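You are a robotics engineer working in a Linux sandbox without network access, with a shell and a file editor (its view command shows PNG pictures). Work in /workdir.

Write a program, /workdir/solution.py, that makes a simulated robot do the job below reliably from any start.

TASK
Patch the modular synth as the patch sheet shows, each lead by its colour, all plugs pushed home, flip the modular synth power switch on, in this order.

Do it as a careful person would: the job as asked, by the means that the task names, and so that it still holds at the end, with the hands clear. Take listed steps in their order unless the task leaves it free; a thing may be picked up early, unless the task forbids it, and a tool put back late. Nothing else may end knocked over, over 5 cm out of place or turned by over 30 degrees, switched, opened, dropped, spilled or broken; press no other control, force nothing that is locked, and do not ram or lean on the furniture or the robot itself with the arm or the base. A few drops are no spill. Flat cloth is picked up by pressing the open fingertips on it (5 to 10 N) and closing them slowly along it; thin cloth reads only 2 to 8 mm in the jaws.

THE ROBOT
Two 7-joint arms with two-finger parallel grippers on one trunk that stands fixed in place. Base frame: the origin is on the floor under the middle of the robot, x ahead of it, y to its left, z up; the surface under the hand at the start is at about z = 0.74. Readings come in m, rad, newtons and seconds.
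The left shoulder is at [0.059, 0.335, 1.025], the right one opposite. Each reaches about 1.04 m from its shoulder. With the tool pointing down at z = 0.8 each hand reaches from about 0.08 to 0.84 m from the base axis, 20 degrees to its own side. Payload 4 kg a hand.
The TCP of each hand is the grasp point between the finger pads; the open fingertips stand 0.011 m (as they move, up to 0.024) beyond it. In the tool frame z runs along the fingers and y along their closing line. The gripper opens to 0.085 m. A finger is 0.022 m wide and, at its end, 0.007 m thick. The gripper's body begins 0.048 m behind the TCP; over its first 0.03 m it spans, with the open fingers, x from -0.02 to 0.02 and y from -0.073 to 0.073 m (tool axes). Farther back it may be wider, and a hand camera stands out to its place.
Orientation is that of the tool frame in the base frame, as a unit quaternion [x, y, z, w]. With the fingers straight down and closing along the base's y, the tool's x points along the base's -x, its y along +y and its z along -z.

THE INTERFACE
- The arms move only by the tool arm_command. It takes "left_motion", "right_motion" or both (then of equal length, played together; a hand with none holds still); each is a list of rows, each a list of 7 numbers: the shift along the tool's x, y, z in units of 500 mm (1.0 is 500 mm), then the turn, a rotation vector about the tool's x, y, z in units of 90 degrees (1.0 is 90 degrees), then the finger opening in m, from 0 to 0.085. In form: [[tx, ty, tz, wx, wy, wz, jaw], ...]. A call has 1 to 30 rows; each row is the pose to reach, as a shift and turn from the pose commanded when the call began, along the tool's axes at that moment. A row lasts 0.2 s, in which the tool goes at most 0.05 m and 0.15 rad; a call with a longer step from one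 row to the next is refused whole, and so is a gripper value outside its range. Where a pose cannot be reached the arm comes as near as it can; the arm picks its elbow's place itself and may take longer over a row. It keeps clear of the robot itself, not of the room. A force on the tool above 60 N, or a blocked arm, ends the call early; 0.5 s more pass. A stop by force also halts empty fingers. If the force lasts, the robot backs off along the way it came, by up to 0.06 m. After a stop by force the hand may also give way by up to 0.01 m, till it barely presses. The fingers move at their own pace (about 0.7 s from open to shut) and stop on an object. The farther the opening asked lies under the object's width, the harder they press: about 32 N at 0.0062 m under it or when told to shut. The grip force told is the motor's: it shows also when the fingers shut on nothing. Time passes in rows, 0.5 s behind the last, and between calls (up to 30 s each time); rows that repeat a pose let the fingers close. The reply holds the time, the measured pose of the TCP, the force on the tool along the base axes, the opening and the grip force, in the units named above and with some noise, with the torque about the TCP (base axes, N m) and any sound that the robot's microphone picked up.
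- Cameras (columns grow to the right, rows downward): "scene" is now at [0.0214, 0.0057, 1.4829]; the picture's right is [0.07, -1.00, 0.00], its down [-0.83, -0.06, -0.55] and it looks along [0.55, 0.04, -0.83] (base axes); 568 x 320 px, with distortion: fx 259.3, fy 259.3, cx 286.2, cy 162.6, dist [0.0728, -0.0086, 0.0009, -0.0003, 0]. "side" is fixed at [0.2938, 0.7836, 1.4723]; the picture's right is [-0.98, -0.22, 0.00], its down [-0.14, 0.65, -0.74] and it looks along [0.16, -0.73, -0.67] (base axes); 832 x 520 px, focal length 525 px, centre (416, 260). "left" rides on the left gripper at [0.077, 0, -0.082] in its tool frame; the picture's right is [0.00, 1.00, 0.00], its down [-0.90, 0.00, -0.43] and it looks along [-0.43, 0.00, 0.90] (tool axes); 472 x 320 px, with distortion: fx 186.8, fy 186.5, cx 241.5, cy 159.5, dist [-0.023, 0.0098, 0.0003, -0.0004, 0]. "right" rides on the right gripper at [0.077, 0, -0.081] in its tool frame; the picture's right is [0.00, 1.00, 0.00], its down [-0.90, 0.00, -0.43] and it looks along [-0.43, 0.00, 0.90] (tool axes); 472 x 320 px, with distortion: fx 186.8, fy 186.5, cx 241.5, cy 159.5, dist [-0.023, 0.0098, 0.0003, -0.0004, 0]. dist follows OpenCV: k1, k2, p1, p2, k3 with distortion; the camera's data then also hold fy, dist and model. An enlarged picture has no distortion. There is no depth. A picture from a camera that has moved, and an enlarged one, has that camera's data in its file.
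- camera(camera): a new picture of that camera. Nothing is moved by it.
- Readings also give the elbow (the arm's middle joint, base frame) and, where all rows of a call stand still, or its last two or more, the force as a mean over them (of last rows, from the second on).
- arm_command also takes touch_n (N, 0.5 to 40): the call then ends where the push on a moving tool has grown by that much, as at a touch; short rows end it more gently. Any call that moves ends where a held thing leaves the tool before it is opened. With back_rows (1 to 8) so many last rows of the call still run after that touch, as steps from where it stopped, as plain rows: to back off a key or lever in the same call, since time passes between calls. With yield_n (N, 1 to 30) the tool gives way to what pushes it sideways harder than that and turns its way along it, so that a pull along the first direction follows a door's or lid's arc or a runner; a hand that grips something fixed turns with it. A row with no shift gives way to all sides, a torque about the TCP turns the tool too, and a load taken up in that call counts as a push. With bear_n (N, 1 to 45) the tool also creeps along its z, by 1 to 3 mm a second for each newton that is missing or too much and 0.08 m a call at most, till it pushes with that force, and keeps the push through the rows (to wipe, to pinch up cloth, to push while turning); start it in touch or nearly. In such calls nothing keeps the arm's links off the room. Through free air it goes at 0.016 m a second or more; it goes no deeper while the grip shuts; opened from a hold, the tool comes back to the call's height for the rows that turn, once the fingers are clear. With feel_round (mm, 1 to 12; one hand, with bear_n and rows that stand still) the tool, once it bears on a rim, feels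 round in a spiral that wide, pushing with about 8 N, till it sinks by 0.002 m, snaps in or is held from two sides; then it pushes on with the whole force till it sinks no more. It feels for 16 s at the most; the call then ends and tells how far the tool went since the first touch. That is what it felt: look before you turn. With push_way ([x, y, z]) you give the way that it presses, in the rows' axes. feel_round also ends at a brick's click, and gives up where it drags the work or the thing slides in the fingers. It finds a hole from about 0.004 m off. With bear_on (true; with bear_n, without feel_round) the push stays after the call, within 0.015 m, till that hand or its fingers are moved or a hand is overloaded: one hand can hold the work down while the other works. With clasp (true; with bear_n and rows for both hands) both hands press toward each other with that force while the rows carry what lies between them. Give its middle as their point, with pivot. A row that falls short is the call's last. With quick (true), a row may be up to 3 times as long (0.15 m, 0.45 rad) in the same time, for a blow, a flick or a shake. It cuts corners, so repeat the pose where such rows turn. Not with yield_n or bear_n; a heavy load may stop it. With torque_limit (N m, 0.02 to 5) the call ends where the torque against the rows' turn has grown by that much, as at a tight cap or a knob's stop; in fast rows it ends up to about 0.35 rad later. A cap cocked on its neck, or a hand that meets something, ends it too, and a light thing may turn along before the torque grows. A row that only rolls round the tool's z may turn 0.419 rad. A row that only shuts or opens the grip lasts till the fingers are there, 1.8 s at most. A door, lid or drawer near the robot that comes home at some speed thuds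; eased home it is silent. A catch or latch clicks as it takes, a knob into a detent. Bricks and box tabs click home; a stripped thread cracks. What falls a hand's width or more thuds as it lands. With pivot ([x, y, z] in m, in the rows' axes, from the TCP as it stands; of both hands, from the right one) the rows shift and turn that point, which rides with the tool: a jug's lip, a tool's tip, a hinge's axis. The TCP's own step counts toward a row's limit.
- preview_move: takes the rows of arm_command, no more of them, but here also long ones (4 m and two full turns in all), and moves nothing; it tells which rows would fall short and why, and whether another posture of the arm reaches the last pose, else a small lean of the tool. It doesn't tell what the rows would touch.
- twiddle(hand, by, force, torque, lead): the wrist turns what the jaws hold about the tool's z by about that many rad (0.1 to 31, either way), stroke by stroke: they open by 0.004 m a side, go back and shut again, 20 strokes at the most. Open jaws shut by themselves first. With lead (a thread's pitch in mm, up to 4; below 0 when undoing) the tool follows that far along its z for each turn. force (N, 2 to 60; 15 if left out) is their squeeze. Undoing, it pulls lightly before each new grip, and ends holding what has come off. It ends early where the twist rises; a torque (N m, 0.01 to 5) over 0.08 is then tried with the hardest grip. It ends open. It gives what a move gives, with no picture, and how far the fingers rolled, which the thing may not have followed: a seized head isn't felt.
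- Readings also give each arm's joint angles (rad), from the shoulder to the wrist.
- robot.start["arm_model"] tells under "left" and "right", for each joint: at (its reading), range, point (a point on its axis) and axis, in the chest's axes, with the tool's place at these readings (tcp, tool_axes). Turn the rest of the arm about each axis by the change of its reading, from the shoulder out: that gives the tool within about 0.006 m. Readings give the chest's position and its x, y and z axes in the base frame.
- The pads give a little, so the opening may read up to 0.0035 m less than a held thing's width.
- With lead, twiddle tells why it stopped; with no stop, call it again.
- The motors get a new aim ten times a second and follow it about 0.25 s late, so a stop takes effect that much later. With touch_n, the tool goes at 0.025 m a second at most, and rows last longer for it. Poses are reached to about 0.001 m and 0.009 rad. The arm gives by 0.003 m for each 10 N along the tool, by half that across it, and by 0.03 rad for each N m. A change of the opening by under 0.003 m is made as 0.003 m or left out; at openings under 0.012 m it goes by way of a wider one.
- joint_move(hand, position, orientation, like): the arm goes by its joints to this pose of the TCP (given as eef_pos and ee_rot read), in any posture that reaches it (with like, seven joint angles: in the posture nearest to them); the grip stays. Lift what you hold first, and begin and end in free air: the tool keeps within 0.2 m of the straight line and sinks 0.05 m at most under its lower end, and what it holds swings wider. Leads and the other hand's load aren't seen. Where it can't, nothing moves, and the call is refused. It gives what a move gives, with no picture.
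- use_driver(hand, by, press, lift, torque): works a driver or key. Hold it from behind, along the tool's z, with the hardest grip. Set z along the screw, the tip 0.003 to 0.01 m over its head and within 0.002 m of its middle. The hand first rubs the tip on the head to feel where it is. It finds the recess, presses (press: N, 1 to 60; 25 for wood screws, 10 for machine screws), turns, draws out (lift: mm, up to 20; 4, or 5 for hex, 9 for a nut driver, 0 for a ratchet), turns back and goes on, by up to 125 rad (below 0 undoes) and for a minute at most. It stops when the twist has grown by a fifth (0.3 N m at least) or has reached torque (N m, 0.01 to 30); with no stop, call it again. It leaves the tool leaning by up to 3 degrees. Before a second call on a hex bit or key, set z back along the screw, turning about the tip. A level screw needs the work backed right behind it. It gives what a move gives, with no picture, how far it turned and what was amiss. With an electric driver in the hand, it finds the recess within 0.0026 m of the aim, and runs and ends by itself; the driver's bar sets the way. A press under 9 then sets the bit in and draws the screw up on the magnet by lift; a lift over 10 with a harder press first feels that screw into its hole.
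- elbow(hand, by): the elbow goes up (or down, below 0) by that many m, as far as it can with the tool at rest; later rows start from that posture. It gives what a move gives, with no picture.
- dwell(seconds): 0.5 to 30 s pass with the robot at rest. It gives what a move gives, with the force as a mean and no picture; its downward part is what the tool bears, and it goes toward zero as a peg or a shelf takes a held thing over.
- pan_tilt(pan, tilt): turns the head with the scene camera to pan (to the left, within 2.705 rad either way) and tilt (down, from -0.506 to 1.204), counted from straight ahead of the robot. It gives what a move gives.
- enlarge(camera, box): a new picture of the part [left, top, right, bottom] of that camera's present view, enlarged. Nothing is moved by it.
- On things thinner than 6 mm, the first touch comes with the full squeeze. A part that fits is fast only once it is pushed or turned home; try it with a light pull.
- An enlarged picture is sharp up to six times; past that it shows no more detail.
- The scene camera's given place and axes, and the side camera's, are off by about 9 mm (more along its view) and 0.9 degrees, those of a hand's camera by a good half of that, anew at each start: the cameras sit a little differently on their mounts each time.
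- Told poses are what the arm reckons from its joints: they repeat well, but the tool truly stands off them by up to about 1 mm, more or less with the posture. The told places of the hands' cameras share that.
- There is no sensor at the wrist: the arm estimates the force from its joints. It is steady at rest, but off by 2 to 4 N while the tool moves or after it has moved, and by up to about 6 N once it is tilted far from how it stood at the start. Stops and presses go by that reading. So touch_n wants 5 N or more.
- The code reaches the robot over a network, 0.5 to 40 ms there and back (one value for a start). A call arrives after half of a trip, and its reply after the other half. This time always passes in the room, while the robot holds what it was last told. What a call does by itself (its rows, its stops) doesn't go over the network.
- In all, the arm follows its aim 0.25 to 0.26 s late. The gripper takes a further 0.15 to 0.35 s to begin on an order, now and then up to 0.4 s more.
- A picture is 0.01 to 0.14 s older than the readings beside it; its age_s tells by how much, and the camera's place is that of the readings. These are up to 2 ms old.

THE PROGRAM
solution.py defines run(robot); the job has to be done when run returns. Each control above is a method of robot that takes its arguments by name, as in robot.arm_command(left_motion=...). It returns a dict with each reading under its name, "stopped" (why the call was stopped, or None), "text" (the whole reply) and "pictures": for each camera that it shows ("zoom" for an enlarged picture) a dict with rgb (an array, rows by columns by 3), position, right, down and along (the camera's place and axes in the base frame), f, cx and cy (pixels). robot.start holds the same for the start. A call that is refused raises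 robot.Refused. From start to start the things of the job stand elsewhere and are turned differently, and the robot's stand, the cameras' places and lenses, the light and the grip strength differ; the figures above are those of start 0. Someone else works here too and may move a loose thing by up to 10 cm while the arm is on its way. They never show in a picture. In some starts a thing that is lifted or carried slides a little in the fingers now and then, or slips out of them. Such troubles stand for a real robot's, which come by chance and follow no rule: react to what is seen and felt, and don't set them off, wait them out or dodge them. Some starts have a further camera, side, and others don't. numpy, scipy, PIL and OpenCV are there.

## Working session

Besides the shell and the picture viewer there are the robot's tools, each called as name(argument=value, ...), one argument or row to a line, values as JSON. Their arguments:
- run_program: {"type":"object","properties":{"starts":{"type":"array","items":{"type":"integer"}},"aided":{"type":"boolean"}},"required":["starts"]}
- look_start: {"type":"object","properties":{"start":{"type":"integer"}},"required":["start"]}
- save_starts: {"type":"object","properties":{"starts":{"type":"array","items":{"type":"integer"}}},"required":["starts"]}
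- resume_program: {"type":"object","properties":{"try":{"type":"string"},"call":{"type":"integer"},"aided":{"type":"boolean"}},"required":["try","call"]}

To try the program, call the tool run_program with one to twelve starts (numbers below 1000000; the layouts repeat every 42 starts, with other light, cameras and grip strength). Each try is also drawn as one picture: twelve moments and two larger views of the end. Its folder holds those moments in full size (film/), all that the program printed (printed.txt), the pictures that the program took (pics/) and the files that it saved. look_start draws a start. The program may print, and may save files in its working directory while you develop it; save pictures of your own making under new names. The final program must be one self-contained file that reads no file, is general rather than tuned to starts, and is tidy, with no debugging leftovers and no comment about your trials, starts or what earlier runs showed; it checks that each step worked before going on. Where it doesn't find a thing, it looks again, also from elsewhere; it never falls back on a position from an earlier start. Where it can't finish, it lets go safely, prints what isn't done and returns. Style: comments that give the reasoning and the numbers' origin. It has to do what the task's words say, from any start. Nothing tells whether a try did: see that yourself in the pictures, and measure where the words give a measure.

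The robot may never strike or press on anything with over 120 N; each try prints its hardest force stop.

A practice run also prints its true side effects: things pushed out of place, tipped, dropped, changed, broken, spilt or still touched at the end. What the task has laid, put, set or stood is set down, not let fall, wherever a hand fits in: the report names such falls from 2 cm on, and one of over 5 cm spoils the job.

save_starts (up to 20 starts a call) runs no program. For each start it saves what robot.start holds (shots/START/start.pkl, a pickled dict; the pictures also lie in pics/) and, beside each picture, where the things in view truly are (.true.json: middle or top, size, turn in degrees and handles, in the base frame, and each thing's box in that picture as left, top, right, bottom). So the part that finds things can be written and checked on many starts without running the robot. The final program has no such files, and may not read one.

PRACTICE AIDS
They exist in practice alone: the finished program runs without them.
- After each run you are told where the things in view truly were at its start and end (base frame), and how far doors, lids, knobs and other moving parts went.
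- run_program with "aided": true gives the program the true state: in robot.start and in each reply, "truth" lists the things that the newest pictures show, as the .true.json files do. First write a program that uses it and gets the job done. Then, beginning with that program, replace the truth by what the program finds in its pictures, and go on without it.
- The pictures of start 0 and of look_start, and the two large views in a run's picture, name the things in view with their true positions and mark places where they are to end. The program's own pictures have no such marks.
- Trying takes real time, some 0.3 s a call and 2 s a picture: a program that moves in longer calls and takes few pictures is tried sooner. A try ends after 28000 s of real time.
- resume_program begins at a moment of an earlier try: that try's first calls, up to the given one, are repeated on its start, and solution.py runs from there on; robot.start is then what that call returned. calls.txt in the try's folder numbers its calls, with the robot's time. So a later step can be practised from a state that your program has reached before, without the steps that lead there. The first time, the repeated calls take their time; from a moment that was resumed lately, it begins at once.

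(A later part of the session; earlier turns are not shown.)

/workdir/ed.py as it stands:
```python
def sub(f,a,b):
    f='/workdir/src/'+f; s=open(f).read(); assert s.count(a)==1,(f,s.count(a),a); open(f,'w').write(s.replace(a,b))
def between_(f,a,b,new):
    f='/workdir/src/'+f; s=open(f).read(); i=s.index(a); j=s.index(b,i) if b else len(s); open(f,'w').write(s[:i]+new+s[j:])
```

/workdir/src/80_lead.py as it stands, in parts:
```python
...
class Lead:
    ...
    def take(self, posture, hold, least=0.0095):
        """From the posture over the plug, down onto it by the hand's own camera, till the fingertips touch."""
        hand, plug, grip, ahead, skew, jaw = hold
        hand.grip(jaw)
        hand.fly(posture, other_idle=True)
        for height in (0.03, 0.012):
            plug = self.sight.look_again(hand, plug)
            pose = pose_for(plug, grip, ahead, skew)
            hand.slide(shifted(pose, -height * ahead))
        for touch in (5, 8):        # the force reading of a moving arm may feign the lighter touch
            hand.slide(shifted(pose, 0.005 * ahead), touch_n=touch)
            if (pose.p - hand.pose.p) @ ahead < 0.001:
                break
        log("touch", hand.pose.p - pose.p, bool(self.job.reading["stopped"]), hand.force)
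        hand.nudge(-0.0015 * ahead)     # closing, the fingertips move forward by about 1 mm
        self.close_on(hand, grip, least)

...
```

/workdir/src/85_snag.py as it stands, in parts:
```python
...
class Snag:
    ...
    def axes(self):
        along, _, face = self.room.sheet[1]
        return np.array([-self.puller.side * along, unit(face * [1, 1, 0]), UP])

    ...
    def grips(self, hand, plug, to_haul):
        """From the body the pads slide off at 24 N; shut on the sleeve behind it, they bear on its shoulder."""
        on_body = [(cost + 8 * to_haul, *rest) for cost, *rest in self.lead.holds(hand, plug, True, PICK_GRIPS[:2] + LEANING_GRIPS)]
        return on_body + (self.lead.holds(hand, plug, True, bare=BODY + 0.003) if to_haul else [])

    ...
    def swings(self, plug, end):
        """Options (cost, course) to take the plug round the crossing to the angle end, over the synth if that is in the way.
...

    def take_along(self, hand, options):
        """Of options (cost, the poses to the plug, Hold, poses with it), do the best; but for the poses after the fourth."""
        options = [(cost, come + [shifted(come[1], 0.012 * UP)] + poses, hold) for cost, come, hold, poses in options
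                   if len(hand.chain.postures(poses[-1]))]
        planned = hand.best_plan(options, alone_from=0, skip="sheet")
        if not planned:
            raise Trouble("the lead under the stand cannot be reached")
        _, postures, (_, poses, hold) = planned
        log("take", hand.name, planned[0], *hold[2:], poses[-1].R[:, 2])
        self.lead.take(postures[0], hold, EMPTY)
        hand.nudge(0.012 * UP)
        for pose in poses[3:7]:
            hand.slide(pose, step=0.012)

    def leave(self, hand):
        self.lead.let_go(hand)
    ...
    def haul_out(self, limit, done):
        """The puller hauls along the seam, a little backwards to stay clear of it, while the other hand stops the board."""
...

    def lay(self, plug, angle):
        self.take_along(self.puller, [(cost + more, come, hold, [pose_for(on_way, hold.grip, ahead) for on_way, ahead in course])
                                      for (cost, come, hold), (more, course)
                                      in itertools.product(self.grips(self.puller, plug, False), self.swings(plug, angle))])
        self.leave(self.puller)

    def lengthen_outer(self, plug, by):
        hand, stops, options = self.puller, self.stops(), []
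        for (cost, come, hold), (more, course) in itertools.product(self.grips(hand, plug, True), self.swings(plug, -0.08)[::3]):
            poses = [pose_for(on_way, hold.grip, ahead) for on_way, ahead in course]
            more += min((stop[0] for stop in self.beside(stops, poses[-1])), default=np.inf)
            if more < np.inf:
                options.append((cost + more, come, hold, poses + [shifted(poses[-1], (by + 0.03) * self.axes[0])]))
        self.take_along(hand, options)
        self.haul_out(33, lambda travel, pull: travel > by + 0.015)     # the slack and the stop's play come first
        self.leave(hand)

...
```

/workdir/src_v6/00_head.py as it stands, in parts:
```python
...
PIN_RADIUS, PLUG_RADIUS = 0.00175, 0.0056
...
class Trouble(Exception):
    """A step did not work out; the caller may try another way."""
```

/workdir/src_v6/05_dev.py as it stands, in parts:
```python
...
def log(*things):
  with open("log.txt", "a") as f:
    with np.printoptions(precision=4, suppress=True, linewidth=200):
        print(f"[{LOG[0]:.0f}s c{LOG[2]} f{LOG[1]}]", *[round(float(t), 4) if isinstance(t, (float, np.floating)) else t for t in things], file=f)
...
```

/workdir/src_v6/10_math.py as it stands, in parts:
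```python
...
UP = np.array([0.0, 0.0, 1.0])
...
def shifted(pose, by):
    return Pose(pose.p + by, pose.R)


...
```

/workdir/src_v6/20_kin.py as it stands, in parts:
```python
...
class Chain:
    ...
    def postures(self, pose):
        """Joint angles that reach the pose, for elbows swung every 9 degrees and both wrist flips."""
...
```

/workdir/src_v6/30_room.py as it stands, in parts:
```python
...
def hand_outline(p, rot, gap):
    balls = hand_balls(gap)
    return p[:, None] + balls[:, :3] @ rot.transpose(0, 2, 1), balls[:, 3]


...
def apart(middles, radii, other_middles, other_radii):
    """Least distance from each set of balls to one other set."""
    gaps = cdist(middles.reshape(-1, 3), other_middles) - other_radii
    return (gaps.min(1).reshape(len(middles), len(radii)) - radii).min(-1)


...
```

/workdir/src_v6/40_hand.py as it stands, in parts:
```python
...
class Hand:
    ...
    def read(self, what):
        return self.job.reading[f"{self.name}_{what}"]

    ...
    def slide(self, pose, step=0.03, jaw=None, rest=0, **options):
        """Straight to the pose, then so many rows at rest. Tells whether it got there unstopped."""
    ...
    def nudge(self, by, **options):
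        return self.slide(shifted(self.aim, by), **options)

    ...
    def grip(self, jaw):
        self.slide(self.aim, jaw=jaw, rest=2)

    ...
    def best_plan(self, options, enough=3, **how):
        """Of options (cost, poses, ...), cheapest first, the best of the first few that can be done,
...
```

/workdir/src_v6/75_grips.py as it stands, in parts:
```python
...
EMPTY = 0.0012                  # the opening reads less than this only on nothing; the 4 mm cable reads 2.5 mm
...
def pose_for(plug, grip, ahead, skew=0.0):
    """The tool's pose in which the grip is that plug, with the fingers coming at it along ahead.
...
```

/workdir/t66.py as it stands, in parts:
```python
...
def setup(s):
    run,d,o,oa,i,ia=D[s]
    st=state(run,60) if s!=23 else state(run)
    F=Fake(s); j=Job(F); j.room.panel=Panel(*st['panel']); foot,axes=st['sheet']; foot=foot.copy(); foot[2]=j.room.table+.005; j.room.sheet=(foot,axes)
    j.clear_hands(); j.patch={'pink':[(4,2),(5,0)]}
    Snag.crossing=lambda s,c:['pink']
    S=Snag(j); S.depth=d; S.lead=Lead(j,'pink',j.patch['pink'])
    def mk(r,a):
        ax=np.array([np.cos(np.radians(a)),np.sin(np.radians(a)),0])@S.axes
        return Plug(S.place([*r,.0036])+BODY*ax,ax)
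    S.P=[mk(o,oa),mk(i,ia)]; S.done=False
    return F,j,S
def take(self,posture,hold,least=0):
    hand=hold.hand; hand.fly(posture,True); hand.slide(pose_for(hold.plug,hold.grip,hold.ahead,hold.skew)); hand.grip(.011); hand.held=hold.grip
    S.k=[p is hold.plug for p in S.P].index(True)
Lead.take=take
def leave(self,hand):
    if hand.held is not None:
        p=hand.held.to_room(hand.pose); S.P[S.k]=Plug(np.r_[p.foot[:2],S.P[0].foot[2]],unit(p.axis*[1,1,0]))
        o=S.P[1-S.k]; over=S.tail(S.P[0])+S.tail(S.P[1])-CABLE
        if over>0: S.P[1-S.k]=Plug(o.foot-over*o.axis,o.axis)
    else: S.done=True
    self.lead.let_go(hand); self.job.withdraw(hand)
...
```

```bash
cd /workdir; export OMP_NUM_THREADS=1; sed -i 's/st=state(run,60) if s!=23 else state(run)/st=state(run,60) if s not in(19,23) else state(run,96 if s==19 else 999)/' t66.py
cat > t67.py <<'E'
import sys; sys.argv=sys.argv[:1]
exec(open('t66.py').read())
F,j,S=setup(3); j.room.berth=0; hand=S.puller; plug=S.P[0]
stops=S.stops(); print([(round(c,1),p[-1].R[:,2].round(2)) for c,p in stops])
for cost,come,hold in S.grips(hand,plug,True):
    for more,course in S.swings(plug,-.08)[::3]:
        pose=pose_for(course[-1][0],hold.grip,course[-1][1])
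        m,r=hand_outline(pose.p[None],pose.R[None],2*PLUG_RADIUS)
        rooms=[apart(*hand_outline(np.array([p.p for p in poses]),np.array([p.R for p in poses]),0),m[0],r).min() for _,poses in stops]
        print(round(cost,1),hold.grip.axis.round(2),hold.grip.foot.round(3),hold.ahead.round(2),hold.skew,pose.R[:,2].round(2),'room',round(max(rooms),3),[len(hand.chain.postures(shifted(pose,b*S.axes[0]))) for b in(0,.05,.08)])
E
python t67.py 2>&1 | cut -c1-200 | head -70; timeout 500 python t66.py 19 23 | cut -c1-200
```

```text
[(np.float64(5.8), array([ 0.76,  0.31, -0.57])), (np.float64(5.6), array([ 0.84,  0.34, -0.42]))]
14 [1. 0. 0.] [0.019 0.    0.02 ] [ 0.27 -0.12 -0.96] 0 [ 0.  0. -1.] room -0.011 [0, 0, 0]
14 [1. 0. 0.] [0.019 0.    0.02 ] [ 0.27 -0.12 -0.96] 0 [ 0.29 -0.04 -0.96] room -0.017 [69, 70, 68]
14 [1. 0. 0.] [0.019 0.    0.02 ] [ 0.27 -0.12 -0.96] 0 [ 0.52 -0.07 -0.85] room -0.019 [75, 76, 74]
15 [-1.  0.  0.] [-0.019  0.     0.02 ] [ 0.27 -0.12 -0.96] 0 [ 0.  0. -1.] room -0.034 [0, 0, 0]
15 [-1.  0.  0.] [-0.019  0.     0.02 ] [ 0.27 -0.12 -0.96] 0 [ 0.29 -0.04 -0.96] room -0.036 [69, 70, 68]
15 [-1.  0.  0.] [-0.019  0.     0.02 ] [ 0.27 -0.12 -0.96] 0 [ 0.52 -0.07 -0.85] room -0.045 [75, 76, 74]
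6.5 [1. 0. 0.] [0.044 0.    0.02 ] [ 0.27 -0.12 -0.96] 0 [ 0.  0. -1.] room -0.025 [0, 0, 0]
6.5 [1. 0. 0.] [0.044 0.    0.02 ] [ 0.27 -0.12 -0.96] 0 [ 0.29 -0.04 -0.96] room -0.029 [71, 68, 68]
6.5 [1. 0. 0.] [0.044 0.    0.02 ] [ 0.27 -0.12 -0.96] 0 [ 0.52 -0.07 -0.85] room -0.04 [75, 76, 75]
7.5 [-1.  0.  0.] [-0.044  0.     0.02 ] [ 0.27 -0.12 -0.96] 0 [ 0.  0. -1.] room -0.025 [0, 0, 0]
7.5 [-1.  0.  0.] [-0.044  0.     0.02 ] [ 0.27 -0.12 -0.96] 0 [ 0.29 -0.04 -0.96] room -0.038 [71, 68, 68]
7.5 [-1.  0.  0.] [-0.044  0.     0.02 ] [ 0.27 -0.12 -0.96] 0 [ 0.52 -0.07 -0.85] room -0.042 [75, 76, 75]Traceback (most recent call last):
  File "/workdir/t66.py", line 49, in <module>
    F,j,S=setup(s); print('==',s); t=time.time()
          ~~~~~^^^
  File "/workdir/t66.py", line 9, in setup
    st=state(run,60) if s not in(19,23) else state(run,96 if s==19 else 999)
                                             ~~~~~^^^^^^^^^^^^^^^^^^^^^^^^^^
  File "/workdir/dev.py", line 30, in state
    f=[f for f in sorted(glob.glob(f'/workdir/runs/{run}/state*.pkl')) if int(os.path.basename(f)[5:9])<=call][-1]
      ~~~~~~~~~~~~~~~~~~~~~~~~~~~~~~~~~~~~~~~~~~~~~~~~~~~~~~~~~~~~~~~~~~~~~~~~~~~~~~~~~~~~~~~~~~~~~~~~~~~~~~~~^^^^
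IndexError: list index out of range
```

```bash
cd /workdir; for r in 035_start3 039_start3 040_start3; do echo $r; grep -v -e snag -e lying runs/$r/log.txt | cut -c1-260 | head -16; done; ls runs/040_start19/state* runs/025_start23/state*; ls runs | grep -e start19 -e start23
```

```text
035_start3
[74s c36 f0] calibrated [ 0.4983 -0.0318  0.8016] -0.0015 0.8199 1.0 {'left': array([-2.9441,  2.2549,  3.3224,  2.2021,  7.6544,  8.7189]), 'right': array([ 1.542 ,  3.6873, -4.9513, -7.8586, -8.4077,  4.4357]), 'scene': array([ -8.5749,   7.2761, -19.0717, -
[77s c42 f0] sheet [ 0.001   0.0027 -0.0001] -0.0002
[77s c43 f0] crossing ['pink'] 0.0361
[77s c44 f0] outer pink Plug(foot=array([0.8681, 0.2683, 0.7452]), axis=array([0.3454, 0.9385, 0.0002]))
[77s c44 f0] draw 18.7635 Plug(foot=array([0.019 , 0.    , 0.0199]), axis=array([1., 0., 0.])) [ 0.2774 -0.1019 -0.9553] 0 0.022 [0.8148 0.2687 0.7798] [ 0.5433 -0.4805 -0.6884] [0.8422 0.2241 0.7984] [ 0.8401  0.3399 -0.4226]
[94s c53 f0] touch [-0.0002  0.0002  0.0029] True [ 0.4 -0.2  2. ]
[97s c55 f0] gap 0.0117 29.7
[115s c64 f0] pull 1 7.3682 0.0112 [-11.6  -2.6  13. ] [-3.9892  5.9281 12.8095]
[117s c65 f0] pull 2 10.5705 0.0112 [-10.6   0.9  12.3] [-3.7892  7.7281 12.8095]
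[119s c66 f0] pull 3 12.4113 0.0112 [-7.8  6.3 10.6] [-4.0892  9.8281 12.5095]
[120s c67 f0] pull 4 12.8753 0.0112 [-5.9  6.7  7.1] [-3.7892  8.5281  8.1095]
[122s c68 f0] pull 5 11.7386 0.0112 [-4.9  6.1  4.7] [-2.7892  6.4281  4.0095]
[124s c69 f0] pull 6 10.5935 0.0112 [-3.4  4.8  2.2] [-2.6892  5.3281  3.1095]
[126s c70 f0] pull 7 11.5953 0.0112 [-3.3  5.5  2.5] [-2.6892  5.1281  2.8095]
[127s c71 f0] pull 8 8.7781 0.0112 [-5.8  4.   3.4] [-2.4892  4.6281  2.4095]
[129s c72 f0] pull 9 9.0454 0.0112 [-2.6  4.7  3.7] [-1.7892  3.3281  1.6095]
039_start3
[74s c36 f0] calibrated [ 0.4981 -0.0318  0.8011] -0.0002 0.8178 1.0 {'left': array([-3.3507,  1.6486,  3.3873,  1.5859,  9.1153,  7.9293]), 'right': array([ 1.7074,  3.2248, -4.4562, -9.6524, -7.5903,  2.1772]), 'scene': array([ -8.0347,   7.7585, -18.8331, -
[77s c42 f0] sheet [ 0.0054 -0.0083 -0.0004] 0.0028
[77s c43 f0] crossing ['pink'] 0.0361
[77s c44 f0] inner [(np.float64(0.6879648537910541), array([ 0.7239, -0.0646,  0.7447]), 'pink')]
[77s c44 f0] L d 0.2278 0.0361 4
[77s c44 f0] options 108
[77s c44 f0] draw 11.2083 Plug(foot=array([0.019 , 0.    , 0.0199]), axis=array([1., 0., 0.])) [ 0.2715 -0.1168 -0.9553] 0 0.022 [0.7771 0.3752 0.7787] [ 0.2927 -0.0406 -0.9553] [0.8273 0.2229 0.7729] [ 0.7589  0.3082 -0.5736]
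[95s c53 f0] touch [-0.0012  0.0002  0.0034] True [ 0.9 -0.3  0.3]
[98s c55 f0] gap 0.0091 30.1
[98s c55 f0] TROUBLE the fingers missed the plug
040_start3
[74s c36 f0] calibrated [ 0.4982 -0.0316  0.8018] -0.0003 0.8226 1.0 {'left': array([-3.1932,  2.6465,  3.0021,  3.4391,  8.9266,  8.0751]), 'right': array([ 1.7545,  3.814 , -4.8497, -8.4403, -7.648 ,  3.2313]), 'scene': array([ -8.2658,   7.4211, -19.3208, -
[78s c42 f0] sheet [-0.0035  0.005   0.0039] -0.0025
[78s c43 f0] crossing ['pink'] 0.0361
[78s c45 f0] plugs pink 0.0782 0.227
[78s c45 f0] anchor 20.494 Plug(foot=array([0.019 , 0.    , 0.0199]), axis=array([1., 0., 0.])) [ 0.2769 -0.1032 -0.9553] 0 0.022 [ 0.6537  0.4936 -0.5736] Plug(foot=array([0.8555, 0.2392, 0.7866]), axis=array([0.4577, 0.3456, 0.8192])) 0
[78s c45 f0] draw 15.3895 Plug(foot=array([0.013 , 0.    , 0.0199]), axis=array([1., 0., 0.])) [ 0.2768 -0.1034 -0.9553] 0 0.022 [ 0.6715 -0.4793 -0.5651] [-0.3284  0.4912 -0.8068]
[94s c54 f0] touch [-0.0004  0.0005  0.0029] True [-2.1  0.   4. ]
[96s c56 f0] gap 0.0099 29.7
[113s c67 f0] touch [ 0.0002 -0.0002  0.0027] True [-0.4  1.4  0.5]
[115s c69 f0] gap 0.0117 30.3
[138s c83 f0] span 0.0319
[138s c83 f0] pull 1.6 0.0112 [-6.2  5.2  9.7] False
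[140s c84 f0] span 0.048
[140s c84 f0] pull 1.5 0.0112 [-4.   4.5  5.8] False
[142s c85 f0] STOPPED stopped in row 5 (right hand): the held thing left the tool; the commanded pose is now the measured one
[142s c85 f0] span 0.0661
runs/025_start23/state0038_prepared.pkl
runs/025_start23/state0057_gripped.pkl
runs/040_start19/state0098_prepared.pkl
runs/040_start19/state0117_pay.pkl
runs/040_start19/state0164_pay.pkl
runs/040_start19/state0200_held.pkl
013_start19
024_start19
024_start23
025_start23
026_start23
027_start23
028_start23
029_start23
030_start23
031_start23
032_start23
033_start23
040_start19
042_start19
043_start19
044_start19
052_start195
052_start197
052_start199
```

```bash
cd /workdir; export OMP_NUM_THREADS=1; python - <<'E'
from ed import *
sub('80_lead.py','''        hand.nudge(-0.0015 * ahead)     # closing, the fingertips move forward by about 1 mm
''','''        # Closing, the fingertips move forward by about 1 mm; but of a hand that leans sideways, the lower one rises.
        hand.nudge((min(0.002, (jaw / 2 - PLUG_RADIUS) * abs(pose.R[2, 1])) - 0.0015) * ahead)
''')
between_('85_snag.py','    def take_along(','    def leave(','''    def take_along(self, hand, options):
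        """Do the best of the options (cost, poses to the plug, Hold, four poses with it, and the haul's end, which is
        only planned for). Tells whether there was one."""
        planned = hand.best_plan([(cost, come + [shifted(come[1], 0.012 * UP)] + poses, hold) for cost, come, hold, poses in options
                                  if len(hand.chain.postures(poses[-1]))], alone_from=0, skip="sheet")
        if planned:
            _, postures, (_, poses, hold) = planned
            log("take", hand.name, planned[0], *hold[2:], poses[-1].R[:, 2])
            self.lead.take(postures[0], hold, EMPTY)
            hand.nudge(0.012 * UP)
            for pose in poses[3:7]:
                hand.slide(pose, step=0.012)
        return bool(planned)

''')
between_('85_snag.py','    def lay(','    def lengthen_outer(','''    def lay(self, plug, angle):
        ways = itertools.product(self.grips(self.puller, plug, False), self.swings(plug, angle))
        if not self.take_along(self.puller, [(cost + more, come, hold, [pose_for(on_way, hold.grip, ahead) for on_way, ahead in course])
                                             for (cost, come, hold), (more, course) in ways]):
            raise Trouble("the lead under the stand cannot be reached")
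        self.leave(self.puller)

''')
sub('85_snag.py','''        self.take_along(hand, options)
        self.haul_out(33''','''        if not self.take_along(hand, options):
            return self.lay(plug, 0.5)      # pointing more to the front, it can be taken with the tool leaning away from the stopper
        self.haul_out(33''')
sub('85_snag.py','''        self.take_along(hand, options)
        self.job.survey''','''        if not self.take_along(hand, options):
            raise Trouble("the lead under the stand cannot be reached")
        self.job.survey''')
E
sed -i 's/96 if s==19/98 if s==19/' t66.py
(timeout 500 python t66.py 3 > v/o1.txt 2>&1 &  timeout 500 python t66.py 19 23 > v/o2.txt 2>&1; wait); cat v/o1.txt v/o2.txt | cut -c1-220
```

```text
== 3
   plugs ['pink'] [ 0.04  -0.035  0.004] [-0.255  0.04   0.004] 0.036 0.084 0.223
   take left 8.274 (array([0.019, 0.   , 0.02 ]), array([1., 0., 0.])) [ 0.272 -0.115 -0.955] 0 0.022 [ 0.293 -0.041 -0.955]
   plugs ['pink'] [0.03  0.035 0.004] [-0.247  0.038  0.004] 0.036 0.075 0.215
   take left 21.006 (array([0.016, 0.   , 0.017]), array([ 0.91,  0.  , -0.42])) [ 0. -0. -1.] 0 0.022 [ 0.387 -0.48  -0.788]
   stop 9.098 [ 0.84   0.34  -0.423]
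   plugs ['pink'] [ 0.112 -0.008  0.004] [-0.177  0.019  0.004] 0.036 0.148 0.142
   take left 11.114 (array([0.016, 0.   , 0.017]), array([ 0.91,  0.  , -0.42])) [ 0.  0. -1.] 0.55 0.034 [ 0.245 -0.459 -0.854]
   plugs ['pink'] [ 0.112 -0.008  0.004] [0.097 0.013 0.004] 0.036 0.148 0.134
   TROUBLE the lead under the stand cannot be reached
   plugs ['pink'] [ 0.112 -0.008  0.004] [0.097 0.013 0.004] 0.036 0.148 0.134
   TROUBLE the lead under the stand cannot be reached
   plugs ['pink'] [ 0.112 -0.008  0.004] [0.097 0.013 0.004] 0.036 0.148 0.134
   TROUBLE the lead under the stand cannot be reached
   plugs ['pink'] [ 0.112 -0.008  0.004] [0.097 0.013 0.004] 0.036 0.148 0.134
   TROUBLE the lead under the stand cannot be reached
   plugs ['pink'] [ 0.112 -0.008  0.004] [0.097 0.013 0.004] 0.036 0.148 0.134
   TROUBLE the lead under the stand cannot be reached
True False 5 s cpu 140
== 19
   plugs ['pink'] [ 0.17  -0.135  0.004] [-0.08   0.025  0.004] 0.04 0.25 0.047
   take right 19.05 (array([0.019, 0.   , 0.02 ]), array([1., 0., 0.])) [ 0.  0. -1.] 0 0.022 [ 0.292  0.044 -0.955]
   pinch 0.008 [0. 0. 0.] [-0.155 -0.852 -0.5  ]
   plugs ['pink'] [ 0.105 -0.09   0.004] [-0.128  0.081  0.004] 0.04 0.171 0.119
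   take left 5.032 (array([0.016, 0.   , 0.032]), array([0.91, 0.  , 0.42])) [ 0.  0. -1.] 0 0.022 [ 0.164  0.45  -0.878]
   plugs ['pink'] [ 0.105 -0.09   0.004] [0.071 0.011 0.004] 0.04 0.171 0.111
   take left 1.909 (array([0.016, 0.   , 0.032]), array([0.91, 0.  , 0.42])) [-0. -0. -1.] 0 0.022 [-0.021  0.422 -0.906]
   short left [-0.0094 -0.0143  0.0574 -0.0262 -0.0314  0.0304] [ 0.52    1.2961  0.2139  0.0349 -2.9239 -2.042   1.1967]
   plugs ['pink'] [ 0.122 -0.016  0.004] [0.071 0.011 0.004] 0.04 0.163 0.111
   clamp 2.504 [-0.009  0.019] [ 0.117 -0.774 -0.622]
   stop 0.363 [ 0.81   0.123 -0.574]
True True 6 s cpu 182
== 23
   plugs ['pink'] [ 0.1   -0.075  0.004] [-0.16   0.035  0.004] 0.086 0.201 0.082
   take right 17.692 (array([0.044, 0.   , 0.02 ]), array([1., 0., 0.])) [ 0.286 -0.076 -0.955] 0 0.022 [ 0.294  0.026 -0.955]
   TROUBLE the stand cannot be held
   plugs ['pink'] [ 0.1   -0.075  0.004] [-0.16   0.035  0.004] 0.086 0.201 0.082
   take right 17.702 (array([0.044, 0.   , 0.02 ]), array([1., 0., 0.])) [ 0.286 -0.076 -0.955] 0 0.022 [ 0.294  0.026 -0.955]
   TROUBLE the stand cannot be held
   plugs ['pink'] [ 0.1   -0.075  0.004] [-0.16   0.035  0.004] 0.086 0.201 0.082
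   take right 17.702 (array([0.044, 0.   , 0.02 ]), array([1., 0., 0.])) [ 0.286 -0.076 -0.955] 0 0.022 [ 0.294  0.026 -0.955]
   TROUBLE the stand cannot be held
   plugs ['pink'] [ 0.1   -0.075  0.004] [-0.16   0.035  0.004] 0.086 0.201 0.082
   take right 17.702 (array([0.044, 0.   , 0.02 ]), array([1., 0., 0.])) [ 0.286 -0.076 -0.955] 0 0.022 [ 0.294  0.026 -0.955]
   TROUBLE the stand cannot be held
   plugs ['pink'] [ 0.1   -0.075  0.004] [-0.16   0.035  0.004] 0.086 0.201 0.082
   take right 17.702 (array([0.044, 0.   , 0.02 ]), array([1., 0., 0.])) [ 0.286 -0.076 -0.955] 0 0.022 [ 0.294  0.026 -0.955]
   TROUBLE the stand cannot be held
   plugs ['pink'] [ 0.1   -0.075  0.004] [-0.16   0.035  0.004] 0.086 0.201 0.082
   take right 17.702 (array([0.044, 0.   , 0.02 ]), array([1., 0., 0.])) [ 0.286 -0.076 -0.955] 0 0.022 [ 0.294  0.026 -0.955]
   TROUBLE the stand cannot be held
   plugs ['pink'] [ 0.1   -0.075  0.004] [-0.16   0.035  0.004] 0.086 0.201 0.082
   take right 17.702 (array([0.044, 0.   , 0.02 ]), array([1., 0., 0.])) [ 0.286 -0.076 -0.955] 0 0.022 [ 0.294  0.026 -0.955]
   TROUBLE the stand cannot be held
   plugs ['pink'] [ 0.1   -0.075  0.004] [-0.16   0.035  0.004] 0.086 0.201 0.082
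   take right 17.702 (array([0.044, 0.   , 0.02 ]), array([1., 0., 0.])) [ 0.286 -0.076 -0.955] 0 0.022 [ 0.294  0.026 -0.955]
   TROUBLE the stand cannot be held
True False 26 s cpu 191
```

```bash
cd /workdir && ls && wc -l src/*.py && cat src/85_snag.py
```

```text
__pycache__
base.py
build.sh
cal.pkl
cam.py
cases.py
cases023.pkl
cp.py
dev.py
ed.py
ends.py
fake.py
lk.py
mont.py
mt.py
n0.py
pics
pk.py
resume.sh
runs
sg.py
shots
show.py
sm.py
solution.py
sp.py
src
src_v1
src_v2
src_v3
src_v4
src_v5
src_v6
start0
stats.pkl
t1.py
t10.py
t11.py
t12.py
t13.py
t14.py
t15.py
t15b.py
t16.py
t17.py
t18.py
t19.py
t2.py
t20.py
t21.py
t22.py
t3.py
t30.py
t31.py
t32.py
t33.py
t34.py
t35.py
t36.py
t37.py
t38.py
t39.py
t4.py
t40.py
t41.py
t42.py
t43.py
t44.py
t45.py
t46.py
t47.py
t48.py
t49.py
t5.py
t50.py
t51.py
t52.py
t53.py
t54.py
t55.py
t56.py
t57.py
t6.py
t60.py
t61.py
t62.py
t63.py
t64.py
t65.py
t66.py
t67.py
t7.py
t8.py
t9.py
tt.py
v
x1.py
x10.py
x11.py
x12.py
x13.py
x14.py
x15.py
x16.py
x17.py
x18.py
x19.py
x2.py
x5.npy
x6.py
x7.py
x8.py
x9.py
x_job.py
x_test.py
xcommon.py
xx.py
    54 src/00_head.py
    56 src/05_dev.py
    57 src/10_math.py
    79 src/20_kin.py
   163 src/30_room.py
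   214 src/40_hand.py
   216 src/50_view.py
    75 src/55_sheet.py
   211 src/60_plug.py
    65 src/70_eyes.py
   131 src/72_survey.py
    65 src/75_grips.py
   150 src/78_sight.py
   458 src/80_lead.py
   322 src/85_snag.py
   191 src/90_job.py
  2507 total
# ---------------------------------------------------------------- a lead under the sheet's stand

CLAMP = 0.05            # how far out from the stand's corner a hand finds room beside the one that stops the stand
LAID = 0.135            # as far out as a plug's rear is laid, since the table may end a hand's length from the stand
LEANING_GRIPS = ((90, False), (90, True), (115, False), (115, True), (140, False), (140, True))


class Snag:
    """The sheet's stand may be set down on a lead, which is then pinched in the seam between its board and its base
    plate with 10 to 30 N of friction, while the stand itself slides at 2 N and would be tipped over by lifting the lead.
    Pulled by one end, the cable only runs through as through an eyelet. So both strands are laid out past the corner
    and clamped together, and the bight is drawn along the seam and out, while the other hand stops the board's edge.
    Spots are counted from that corner, at a lying cable's height: out along the seam, to the front, and up."""

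    def __init__(self, job):
        self.job, self.room = job, job.room
        self.lead, self.depth = None, 0.0       # the cable crosses the seam so far inside the corner
        for self.puller in job.hands.values():
            self.stopper = self.puller.other
            self.colours = self.crossing(job.patch)
            if self.colours:
                break

    @property
    def axes(self):
        along, _, face = self.room.sheet[1]
        return np.array([-self.puller.side * along, unit(face * [1, 1, 0]), UP])

    def place(self, spots):
        return self.room.sheet[0] + (np.asarray(spots) + [SHEET[0] / 2, 0, -0.003]) @ self.axes

    def local(self, points):
        return (points - self.place([0, 0, 0])) @ self.axes.T

    def tail(self, plug):
        """The cable it takes from the crossing to a plug; it leaves the plug straight for a finger's width."""
        return norm(plug.at(-BODY - 2 * PAD) - self.place([-self.depth, 0, 0])) + 2 * PAD

    # -- seeing it

    def strip(self, colours, out, front):
        """Each colour's mask on the table over these ranges, by rows along the longer one."""
        spots = np.stack(np.broadcast_arrays(np.arange(*out, 0.001)[:, None], np.arange(*front, 0.001), 0), -1)
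        spots = self.place(spots if len(spots) < spots.shape[1] else spots.transpose(1, 0, 2))
        view = self.job.eyes.zoom("scene", spots.reshape(-1, 3))
        return {colour: view.sample(spots, view.masks[colour]) for colour in colours}

    def emerging(self, colours):
        """Those of the colours that come out from behind the corner."""
        strips = self.strip(colours, (0.012, 0.022), (-0.1, 0.004))
        log("emerging", {c: round(float(m.max(1).mean()), 2) for c, m in strips.items()})
        return [colour for colour, mask in strips.items() if mask.max(1).mean() > 0.6]

    def crossing(self, colours):
        """Those that also go in under the board's front. A thin cable's blurred edges pass for the neighbouring
        colour too; its plug will settle that."""
        colours = self.emerging(colours)
        strips = self.strip(colours, (-0.2, 0), (0.002, 0.007)) if colours else {}
        strips = {colour: mask for colour, mask in strips.items() if mask.max(1).mean() > 0.6}
        if strips:
            inside = np.max(list(strips.values()), (0, 1))[::-1]
            self.depth = 0.001 * (inside > 0.8 * inside.max()).argmax()
            log("crossing", list(strips), self.depth)
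        return list(strips)

    def plugs(self):
        """The outer plug, which lies further back, and the inner one. Near the board they may show only to the hand's camera."""
        hand, found = self.puller, {colour: [] for colour in self.colours}
        for camera, near in itertools.product(("scene", hand.name), self.place([(0.08, -0.02, 0), (-0.14, 0.04, 0)])):
            if camera != "scene":
                hand.fly_to([self.job.eyes.facing(hand, near, attitude(-hand.side * np.radians(turn), np.radians(tilt)), 0.3)
                             for turn in (20, 0, 40) for tilt in (45, 60, 30)])
            for colour, plugs in found.items():
                for _, _, plug in Sight(self.job, colour).on_table(camera, [self.room.panel.local(near)[:2]]):
                    if len(plugs) < 2 and all(norm(plug.foot - other.foot) > 0.01 for other in plugs):
                        plugs.append(plug)
                plugs.sort(key=lambda plug: self.local(plug.foot)[1])
                if len(plugs) == 2 and (len(found) == 1 or self.local(plugs[0].foot)[1] < 0):
                    self.colours, self.lead = [colour], Lead(self.job, colour, self.job.patch[colour])
                    return plugs
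        raise Trouble("a plug of the lead under the stand is not to be seen")

    def strands(self):
        """How far to the front the hindmost and the foremost strand lie where they are to be clamped."""
        mask = self.strip(self.colours, (CLAMP - 0.002, CLAMP + 0.002), (-0.08, 0.06))[self.colours[0]].mean(0)
        return 0.001 * np.flatnonzero(mask > 0.5 * mask.max())[[0, -1]] - 0.08 if mask.max() > 0.5 else np.array([-0.025, 0.025])

    # -- planning

    def stops(self):
        """Options (cost, poses) for the stopper's shut fingers to reach 20 mm past the board's edge. They come round it high
        and wide, where there is room, and end low: there they stand near the line of the pull and the stand does not swing round."""
        (out, front, _), up, options = self.axes, self.room.sheet[1][1], []
        for turn, tilt in itertools.product((0, 15, 30, 45), (45, 55, 35, 65)):
            axes = attitude(np.arctan2(front[1], front[0]) + self.puller.side * np.radians(turn), -np.radians(tilt))
            pose = Pose(self.place([0.015, 0, 0]) + 0.036 * up - (fingertip(0) - 0.02) * axes[:, 2], axes)
            wide = shifted(pose, 0.02 * up + 0.012 * out)
            near = shifted(wide, -0.04 * axes[:, 2])
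            poses = [shifted(near, 0.05 * (front - out) + 0.04 * UP), near, wide, shifted(pose, 0.02 * up), pose]
            planned = self.stopper.plan(poses[:3], alone_from=0, skip="sheet")
            if planned and len(self.stopper.chain.postures(pose)):
                options.append((turn / 6 + 0.3 * planned[0], poses))
        return options

    def beside(self, stops, pose):
        """Those of the stops that leave room for the puller's hand at the pose; the tighter, the dearer."""
        middles, radii = hand_outline(pose.p[None], pose.R[None], 2 * PLUG_RADIUS)
        rooms = [apart(*hand_outline(np.array([p.p for p in poses]), np.array([p.R for p in poses]), 0), middles[0], radii).min()
                 for _, poses in stops]
        return [(cost + 300 * max(0, 0.015 - room), poses) for (cost, poses), room in zip(stops, rooms) if room > 0]

    def grips(self, hand, plug, to_haul):
        """From the body the pads slide off at 24 N; shut on the sleeve behind it, they bear on its shoulder."""
        on_body = [(cost + 8 * to_haul, *rest) for cost, *rest in self.lead.holds(hand, plug, True, PICK_GRIPS[:2] + LEANING_GRIPS)]
        return on_body + (self.lead.holds(hand, plug, True, bare=BODY + 0.003) if to_haul else [])

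    def round_crossing(self, angle, length, roll, rise=0.0):
        """(plug, the fingers' way at it) for a plug just over the table, or risen, that points away from the crossing
        at that angle from the way out towards the front, with so much cable. With roll the tool leans towards the robot."""
        out, front, _ = self.axes
        way, rise = np.cos(angle) * out + np.sin(angle) * front, rise * abs(np.sin(angle))
        root = self.place([-self.depth, 0, 0.006 + 0.012 * roll]) + (length - 2 * PAD) * (np.cos(rise) * way + np.sin(rise) * UP)
        ahead = -np.cos(roll) * UP - np.sin(roll) * front
        axis = unit(way - ahead * (way @ ahead))
        return Plug(root + (2 * PAD + BODY) * axis, axis), ahead

    def swings(self, plug, end):
        """Options (cost, course) to take the plug round the crossing to the angle end, over the synth if that is in the way.
        The cable keeps 8 mm of slack, so as not to drag the stand."""
        x, y, _ = self.local(plug.at(-BODY / 2))
        angles = np.linspace(np.arctan2(y, x + self.depth), end, 5)[1:]
        length = self.tail(plug) - 0.008
        lengths = np.linspace(length, min(length, self.depth + LAID), 5)[1:]
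        options = []
        for roll, rise in itertools.product((0, 0.3, 0.55), (0.3, 0.8, 1.2)):
            course = [self.round_crossing(angle, length, roll, rise) for angle, length in zip(angles, lengths)]
            bodies = np.array([on_way.at(np.linspace(-BODY, PIN, FINGER_BALLS)[:, None]) for on_way, _ in course])
            options.append((2 * roll + rise + 300 * max(0, 0.008 - self.room.clearance(bodies, PLUG_RADIUS).min()), course))
        return options

    # -- doing it

    def take_along(self, hand, options):
        """Do the best of the options (cost, poses to the plug, Hold, four poses with it, and the haul's end, which is
        only planned for). Tells whether there was one."""
        planned = hand.best_plan([(cost, come + [shifted(come[1], 0.012 * UP)] + poses, hold) for cost, come, hold, poses in options
                                  if len(hand.chain.postures(poses[-1]))], alone_from=0, skip="sheet")
        if planned:
            _, postures, (_, poses, hold) = planned
            log("take", hand.name, planned[0], *hold[2:], poses[-1].R[:, 2])
            self.lead.take(postures[0], hold, EMPTY)
            hand.nudge(0.012 * UP)
            for pose in poses[3:7]:
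                hand.slide(pose, step=0.012)
        return bool(planned)

    def leave(self, hand):
        self.lead.let_go(hand)
        self.job.withdraw(hand)

    def haul(self, hand, way, limit, done):
        """In steps of 12 mm till done(travel, pull), within that force; then take the load off."""
        start, unloaded, other_start, pull = hand.pose.p, hand.force, hand.other.pose.p, 0
        for _ in range(25):
            moved = hand.nudge(0.012 * way, step=0.004, rest=2)
            travel, pull = (hand.pose.p - start - hand.other.pose.p + other_start) @ way, (unloaded - hand.force) @ way
            log("pull", travel, round(pull, 1), hand.gap, hand.other.force @ self.axes.T)
            if done(travel, pull) or not moved or pull > limit:
                break
        self.job.eyes.zoom("scene", lattice(self.place([0, 0, 0]), (0.1, 0.25, 0.02), 0.02))  #DEV
        self.job.eyes.look(hand.other.name)  #DEV
        hand.nudge(-0.0015 * max(pull, 0) * way)        # the two arms give 1.5 mm a newton

    def haul_out(self, limit, done):
        """The puller hauls along the seam, a little backwards to stay clear of it, while the other hand stops the board."""
        hand = self.stopper
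        self.job.survey.follow_sheet()
        planned = hand.best_plan([(cost, poses[:3], poses) for cost, poses in self.beside(self.stops(), self.puller.pose)],
                                 1, alone_from=1, skip="sheet")
        if not planned:
            raise Trouble("the stand cannot be stopped")
        poses = planned[2][2]
        log("stop", planned[2][0], poses[-1].R[:, 2])
        hand.fly(planned[1][0])
        hand.grip(0)
        for pose in poses[1:]:
            hand.slide(pose, step=0.012)
        checkpoint(self.job, "stopped")  #DEV
        try:
            self.haul(self.puller, unit([1, -0.04, 0]) @ self.axes, limit, done)
        finally:
            for pose in poses[-2::-1]:
                hand.slide(pose, step=0.015)
            self.job.withdraw(hand)
            self.job.park(hand)

    def lay(self, plug, angle):
        ways = itertools.product(self.grips(self.puller, plug, False), self.swings(plug, angle))
        if not self.take_along(self.puller, [(cost + more, come, hold, [pose_for(on_way, hold.grip, ahead) for on_way, ahead in course])
                                             for (cost, come, hold), (more, course) in ways]):
            raise Trouble("the lead under the stand cannot be reached")
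        self.leave(self.puller)

    def lengthen_outer(self, plug, by):
        hand, stops, options = self.puller, self.stops(), []
        for (cost, come, hold), (more, course) in itertools.product(self.grips(hand, plug, True), self.swings(plug, -0.08)[::3]):
            poses = [pose_for(on_way, hold.grip, ahead) for on_way, ahead in course]
            more += min((stop[0] for stop in self.beside(stops, poses[-1])), default=np.inf)
            if more < np.inf:
                options.append((cost + more, come, hold, poses + [shifted(poses[-1], (by + 0.03) * self.axes[0])]))
        if not self.take_along(hand, options):
            return self.lay(plug, 0.5)      # pointing more to the front, it can be taken with the tool leaning away from the stopper
        self.haul_out(33, lambda travel, pull: travel > by + 0.015)     # the slack and the stop's play come first
        self.leave(hand)

    def lengthen_inner(self, plug, by):
        """The hands trade parts: one pinches the board by its edge, 20 mm deep, the other draws cable through to the front."""
        hand, pincher, options = self.stopper, self.puller, []
        for (cost, come, hold), angle in itertools.product(self.grips(hand, plug, True), np.radians((135, 150))):
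            course = [self.round_crossing(angle, self.tail(plug) + more, 0.3, 0.1) for more in (-0.008,) * 4 + (by + 0.02,)]
            options.append((cost + 4 * angle, come, hold, [pose_for(on_way, hold.grip, ahead) for on_way, ahead in course]))
        if not self.take_along(hand, options):
            raise Trouble("the lead under the stand cannot be reached")
        self.job.survey.follow_sheet()
        _, up, face = self.room.sheet[1]
        options = []
        for tilt, side in itertools.product(np.radians((35, 50, 20)), (1, -1)):
            ahead = -np.cos(tilt) * self.axes[0] - np.sin(tilt) * up
            pose = Pose(self.place([-0.02, 0, 0]) + 0.045 * up - fingertip(0) * ahead, frame(ahead, side * np.cross(face, ahead)))
            options.append((len(options) / 4, [shifted(pose, -0.1 * ahead), shifted(pose, -0.05 * ahead)], pose))
        planned = pincher.best_plan(options, skip="sheet")
        if not planned:
            raise Trouble("the stand cannot be held")
        _, postures, (_, come, pose) = planned
        pincher.fly(postures[0])
        pincher.grip(0.036)
        pincher.slide(pose, step=0.015)
        pincher.grip(0)
        log("pinch", pincher.gap, pincher.force, pose.R[:, 2])
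        try:
            if pincher.gap > EMPTY:
                self.haul(hand, unit(hand.held.to_room(hand.pose).axis * [1, 1, 0]), 33, lambda travel, pull: travel > by + 0.008)
        finally:
            pincher.grip(0.036)
            pincher.slide(come[0])
        self.leave(hand)

    def draw_out(self, strands):
        """The tool leans outwards, away from the stopper; where it cannot reach so, also towards the robot."""
        hand, (out, front, _), stops, options = self.puller, self.axes, self.stops(), []
        jaw = min(np.ptp(strands) + 0.03, 0.085)
        for lean, skew, side in itertools.product((0.9, 0.7), (0, 0.25, 0.5), (1, -1)):
            away = np.cos(skew) * out + np.sin(skew) * front
            axes = frame(-np.cos(lean) * UP - np.sin(lean) * away, side * UP)
            corner = axes @ [-side * PAD, 0, fingertip(jaw)]        # the fingertips' lowest
            pose, shut = (Pose(self.place([CLAMP, y, -0.002]) - corner, axes) for y in (strands.mean(), -0.004))
            cost = min((stop[0] for stop in self.beside(stops, shut)), default=99) + 6 * skew
            options.append((cost, [shifted(pose, 0.08 * UP), shifted(pose, 0.008 * UP), shifted(shut, 0.008 * UP + 0.1 * out)], pose))
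        planned = hand.best_plan(options, skip="sheet")
        if not planned:
            raise Trouble("the lead under the stand cannot be reached")
        _, postures, (_, poses, pose) = planned
        log("clamp", planned[0], strands, pose.R[:, 2])
        hand.grip(jaw)
        hand.fly(postures[0])
        hand.slide(poses[1])
        self.job.eyes.look(hand.name)  #DEV
        hand.slide(shifted(pose, -0.008 * UP), touch_n=6)
        hand.nudge(0.0012 * UP)
        for narrower in np.r_[jaw - 0.012:0.018:-0.012, 0]:     # back off as the closing fingertips come forward
            hand.nudge((fingertip(hand.jaw) - fingertip(narrower)) * pose.R[:, 2], jaw=narrower, rest=2)
        log("both", hand.gap, hand.force)
        self.job.eyes.look(hand.name)  #DEV
        if not EMPTY < hand.gap < 0.0095:
            raise Trouble("the fingers missed the strands")
        hand.nudge(0.001 * UP - (0.004 + strands.mean()) * front, step=0.008)
        start = hand.aim
        self.haul_out(45, lambda travel, pull: travel > self.depth + (0.04 if pull < 6 else 0.09))
        self.job.survey.follow_sheet()
        # Back from the table's end, and once it is free, clear of the stand.
        aside = 0.0 * front if self.emerging(self.colours) else 0.03 * front + 0.006 * UP
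        hand.nudge(aside, step=0.01)
        hand.slide(shifted(start, aside), step=0.012)
        self.leave(hand)

    def step(self):
        outer, inner = self.plugs()
        outer_reach, inner_reach = (self.local(plug.at(-BODY))[0] for plug in (outer, inner))
        log("plugs", self.colours, self.local(outer.at(-BODY)), self.local(inner.at(-BODY)), self.depth, self.tail(outer), self.tail(inner))
        if inner_reach > CLAMP + 0.015:
            strands = self.strands()
            if np.ptp(strands) < 0.055:
                return self.draw_out(strands)
            return self.lay(inner, 0.1) if strands.mean() > 0 else self.lay(outer, -0.1)
        if inner_reach < 0:
            self.crossing(self.colours)
        enough = min(self.depth + CLAMP + 0.035, CABLE / 2)     # for a strand to be clamped short of its plug
        if self.tail(inner) < enough - 0.01:
            self.lengthen_inner(inner, enough + 0.01 - self.tail(inner))
        elif self.tail(inner) > self.depth + LAID + 0.03 and outer_reach < LAID - 0.02:
            self.lengthen_outer(outer, min(self.tail(inner) - enough - 0.02, self.depth + LAID - self.tail(outer)))
        else:
            self.lay(inner, 0.1)

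    def free(self):
        """Each step goes by where the plugs are seen to lie; three or four do it. Tells whether the lead came free."""
        for _ in range(8):
            if not self.colours:
                break
            self.room.berth = 0
            checkpoint(self.job, "snag")  #DEV
            if not self.job.attempt(self.step):
                for hand in self.job.hands.values():
                    hand.held = None
                self.job.collect_hands()
            self.job.clear_hands()
            self.room.berth = SHEET_BERTH
            self.job.survey.follow_sheet()
            self.colours = self.emerging(self.colours)
        return not self.colours
```

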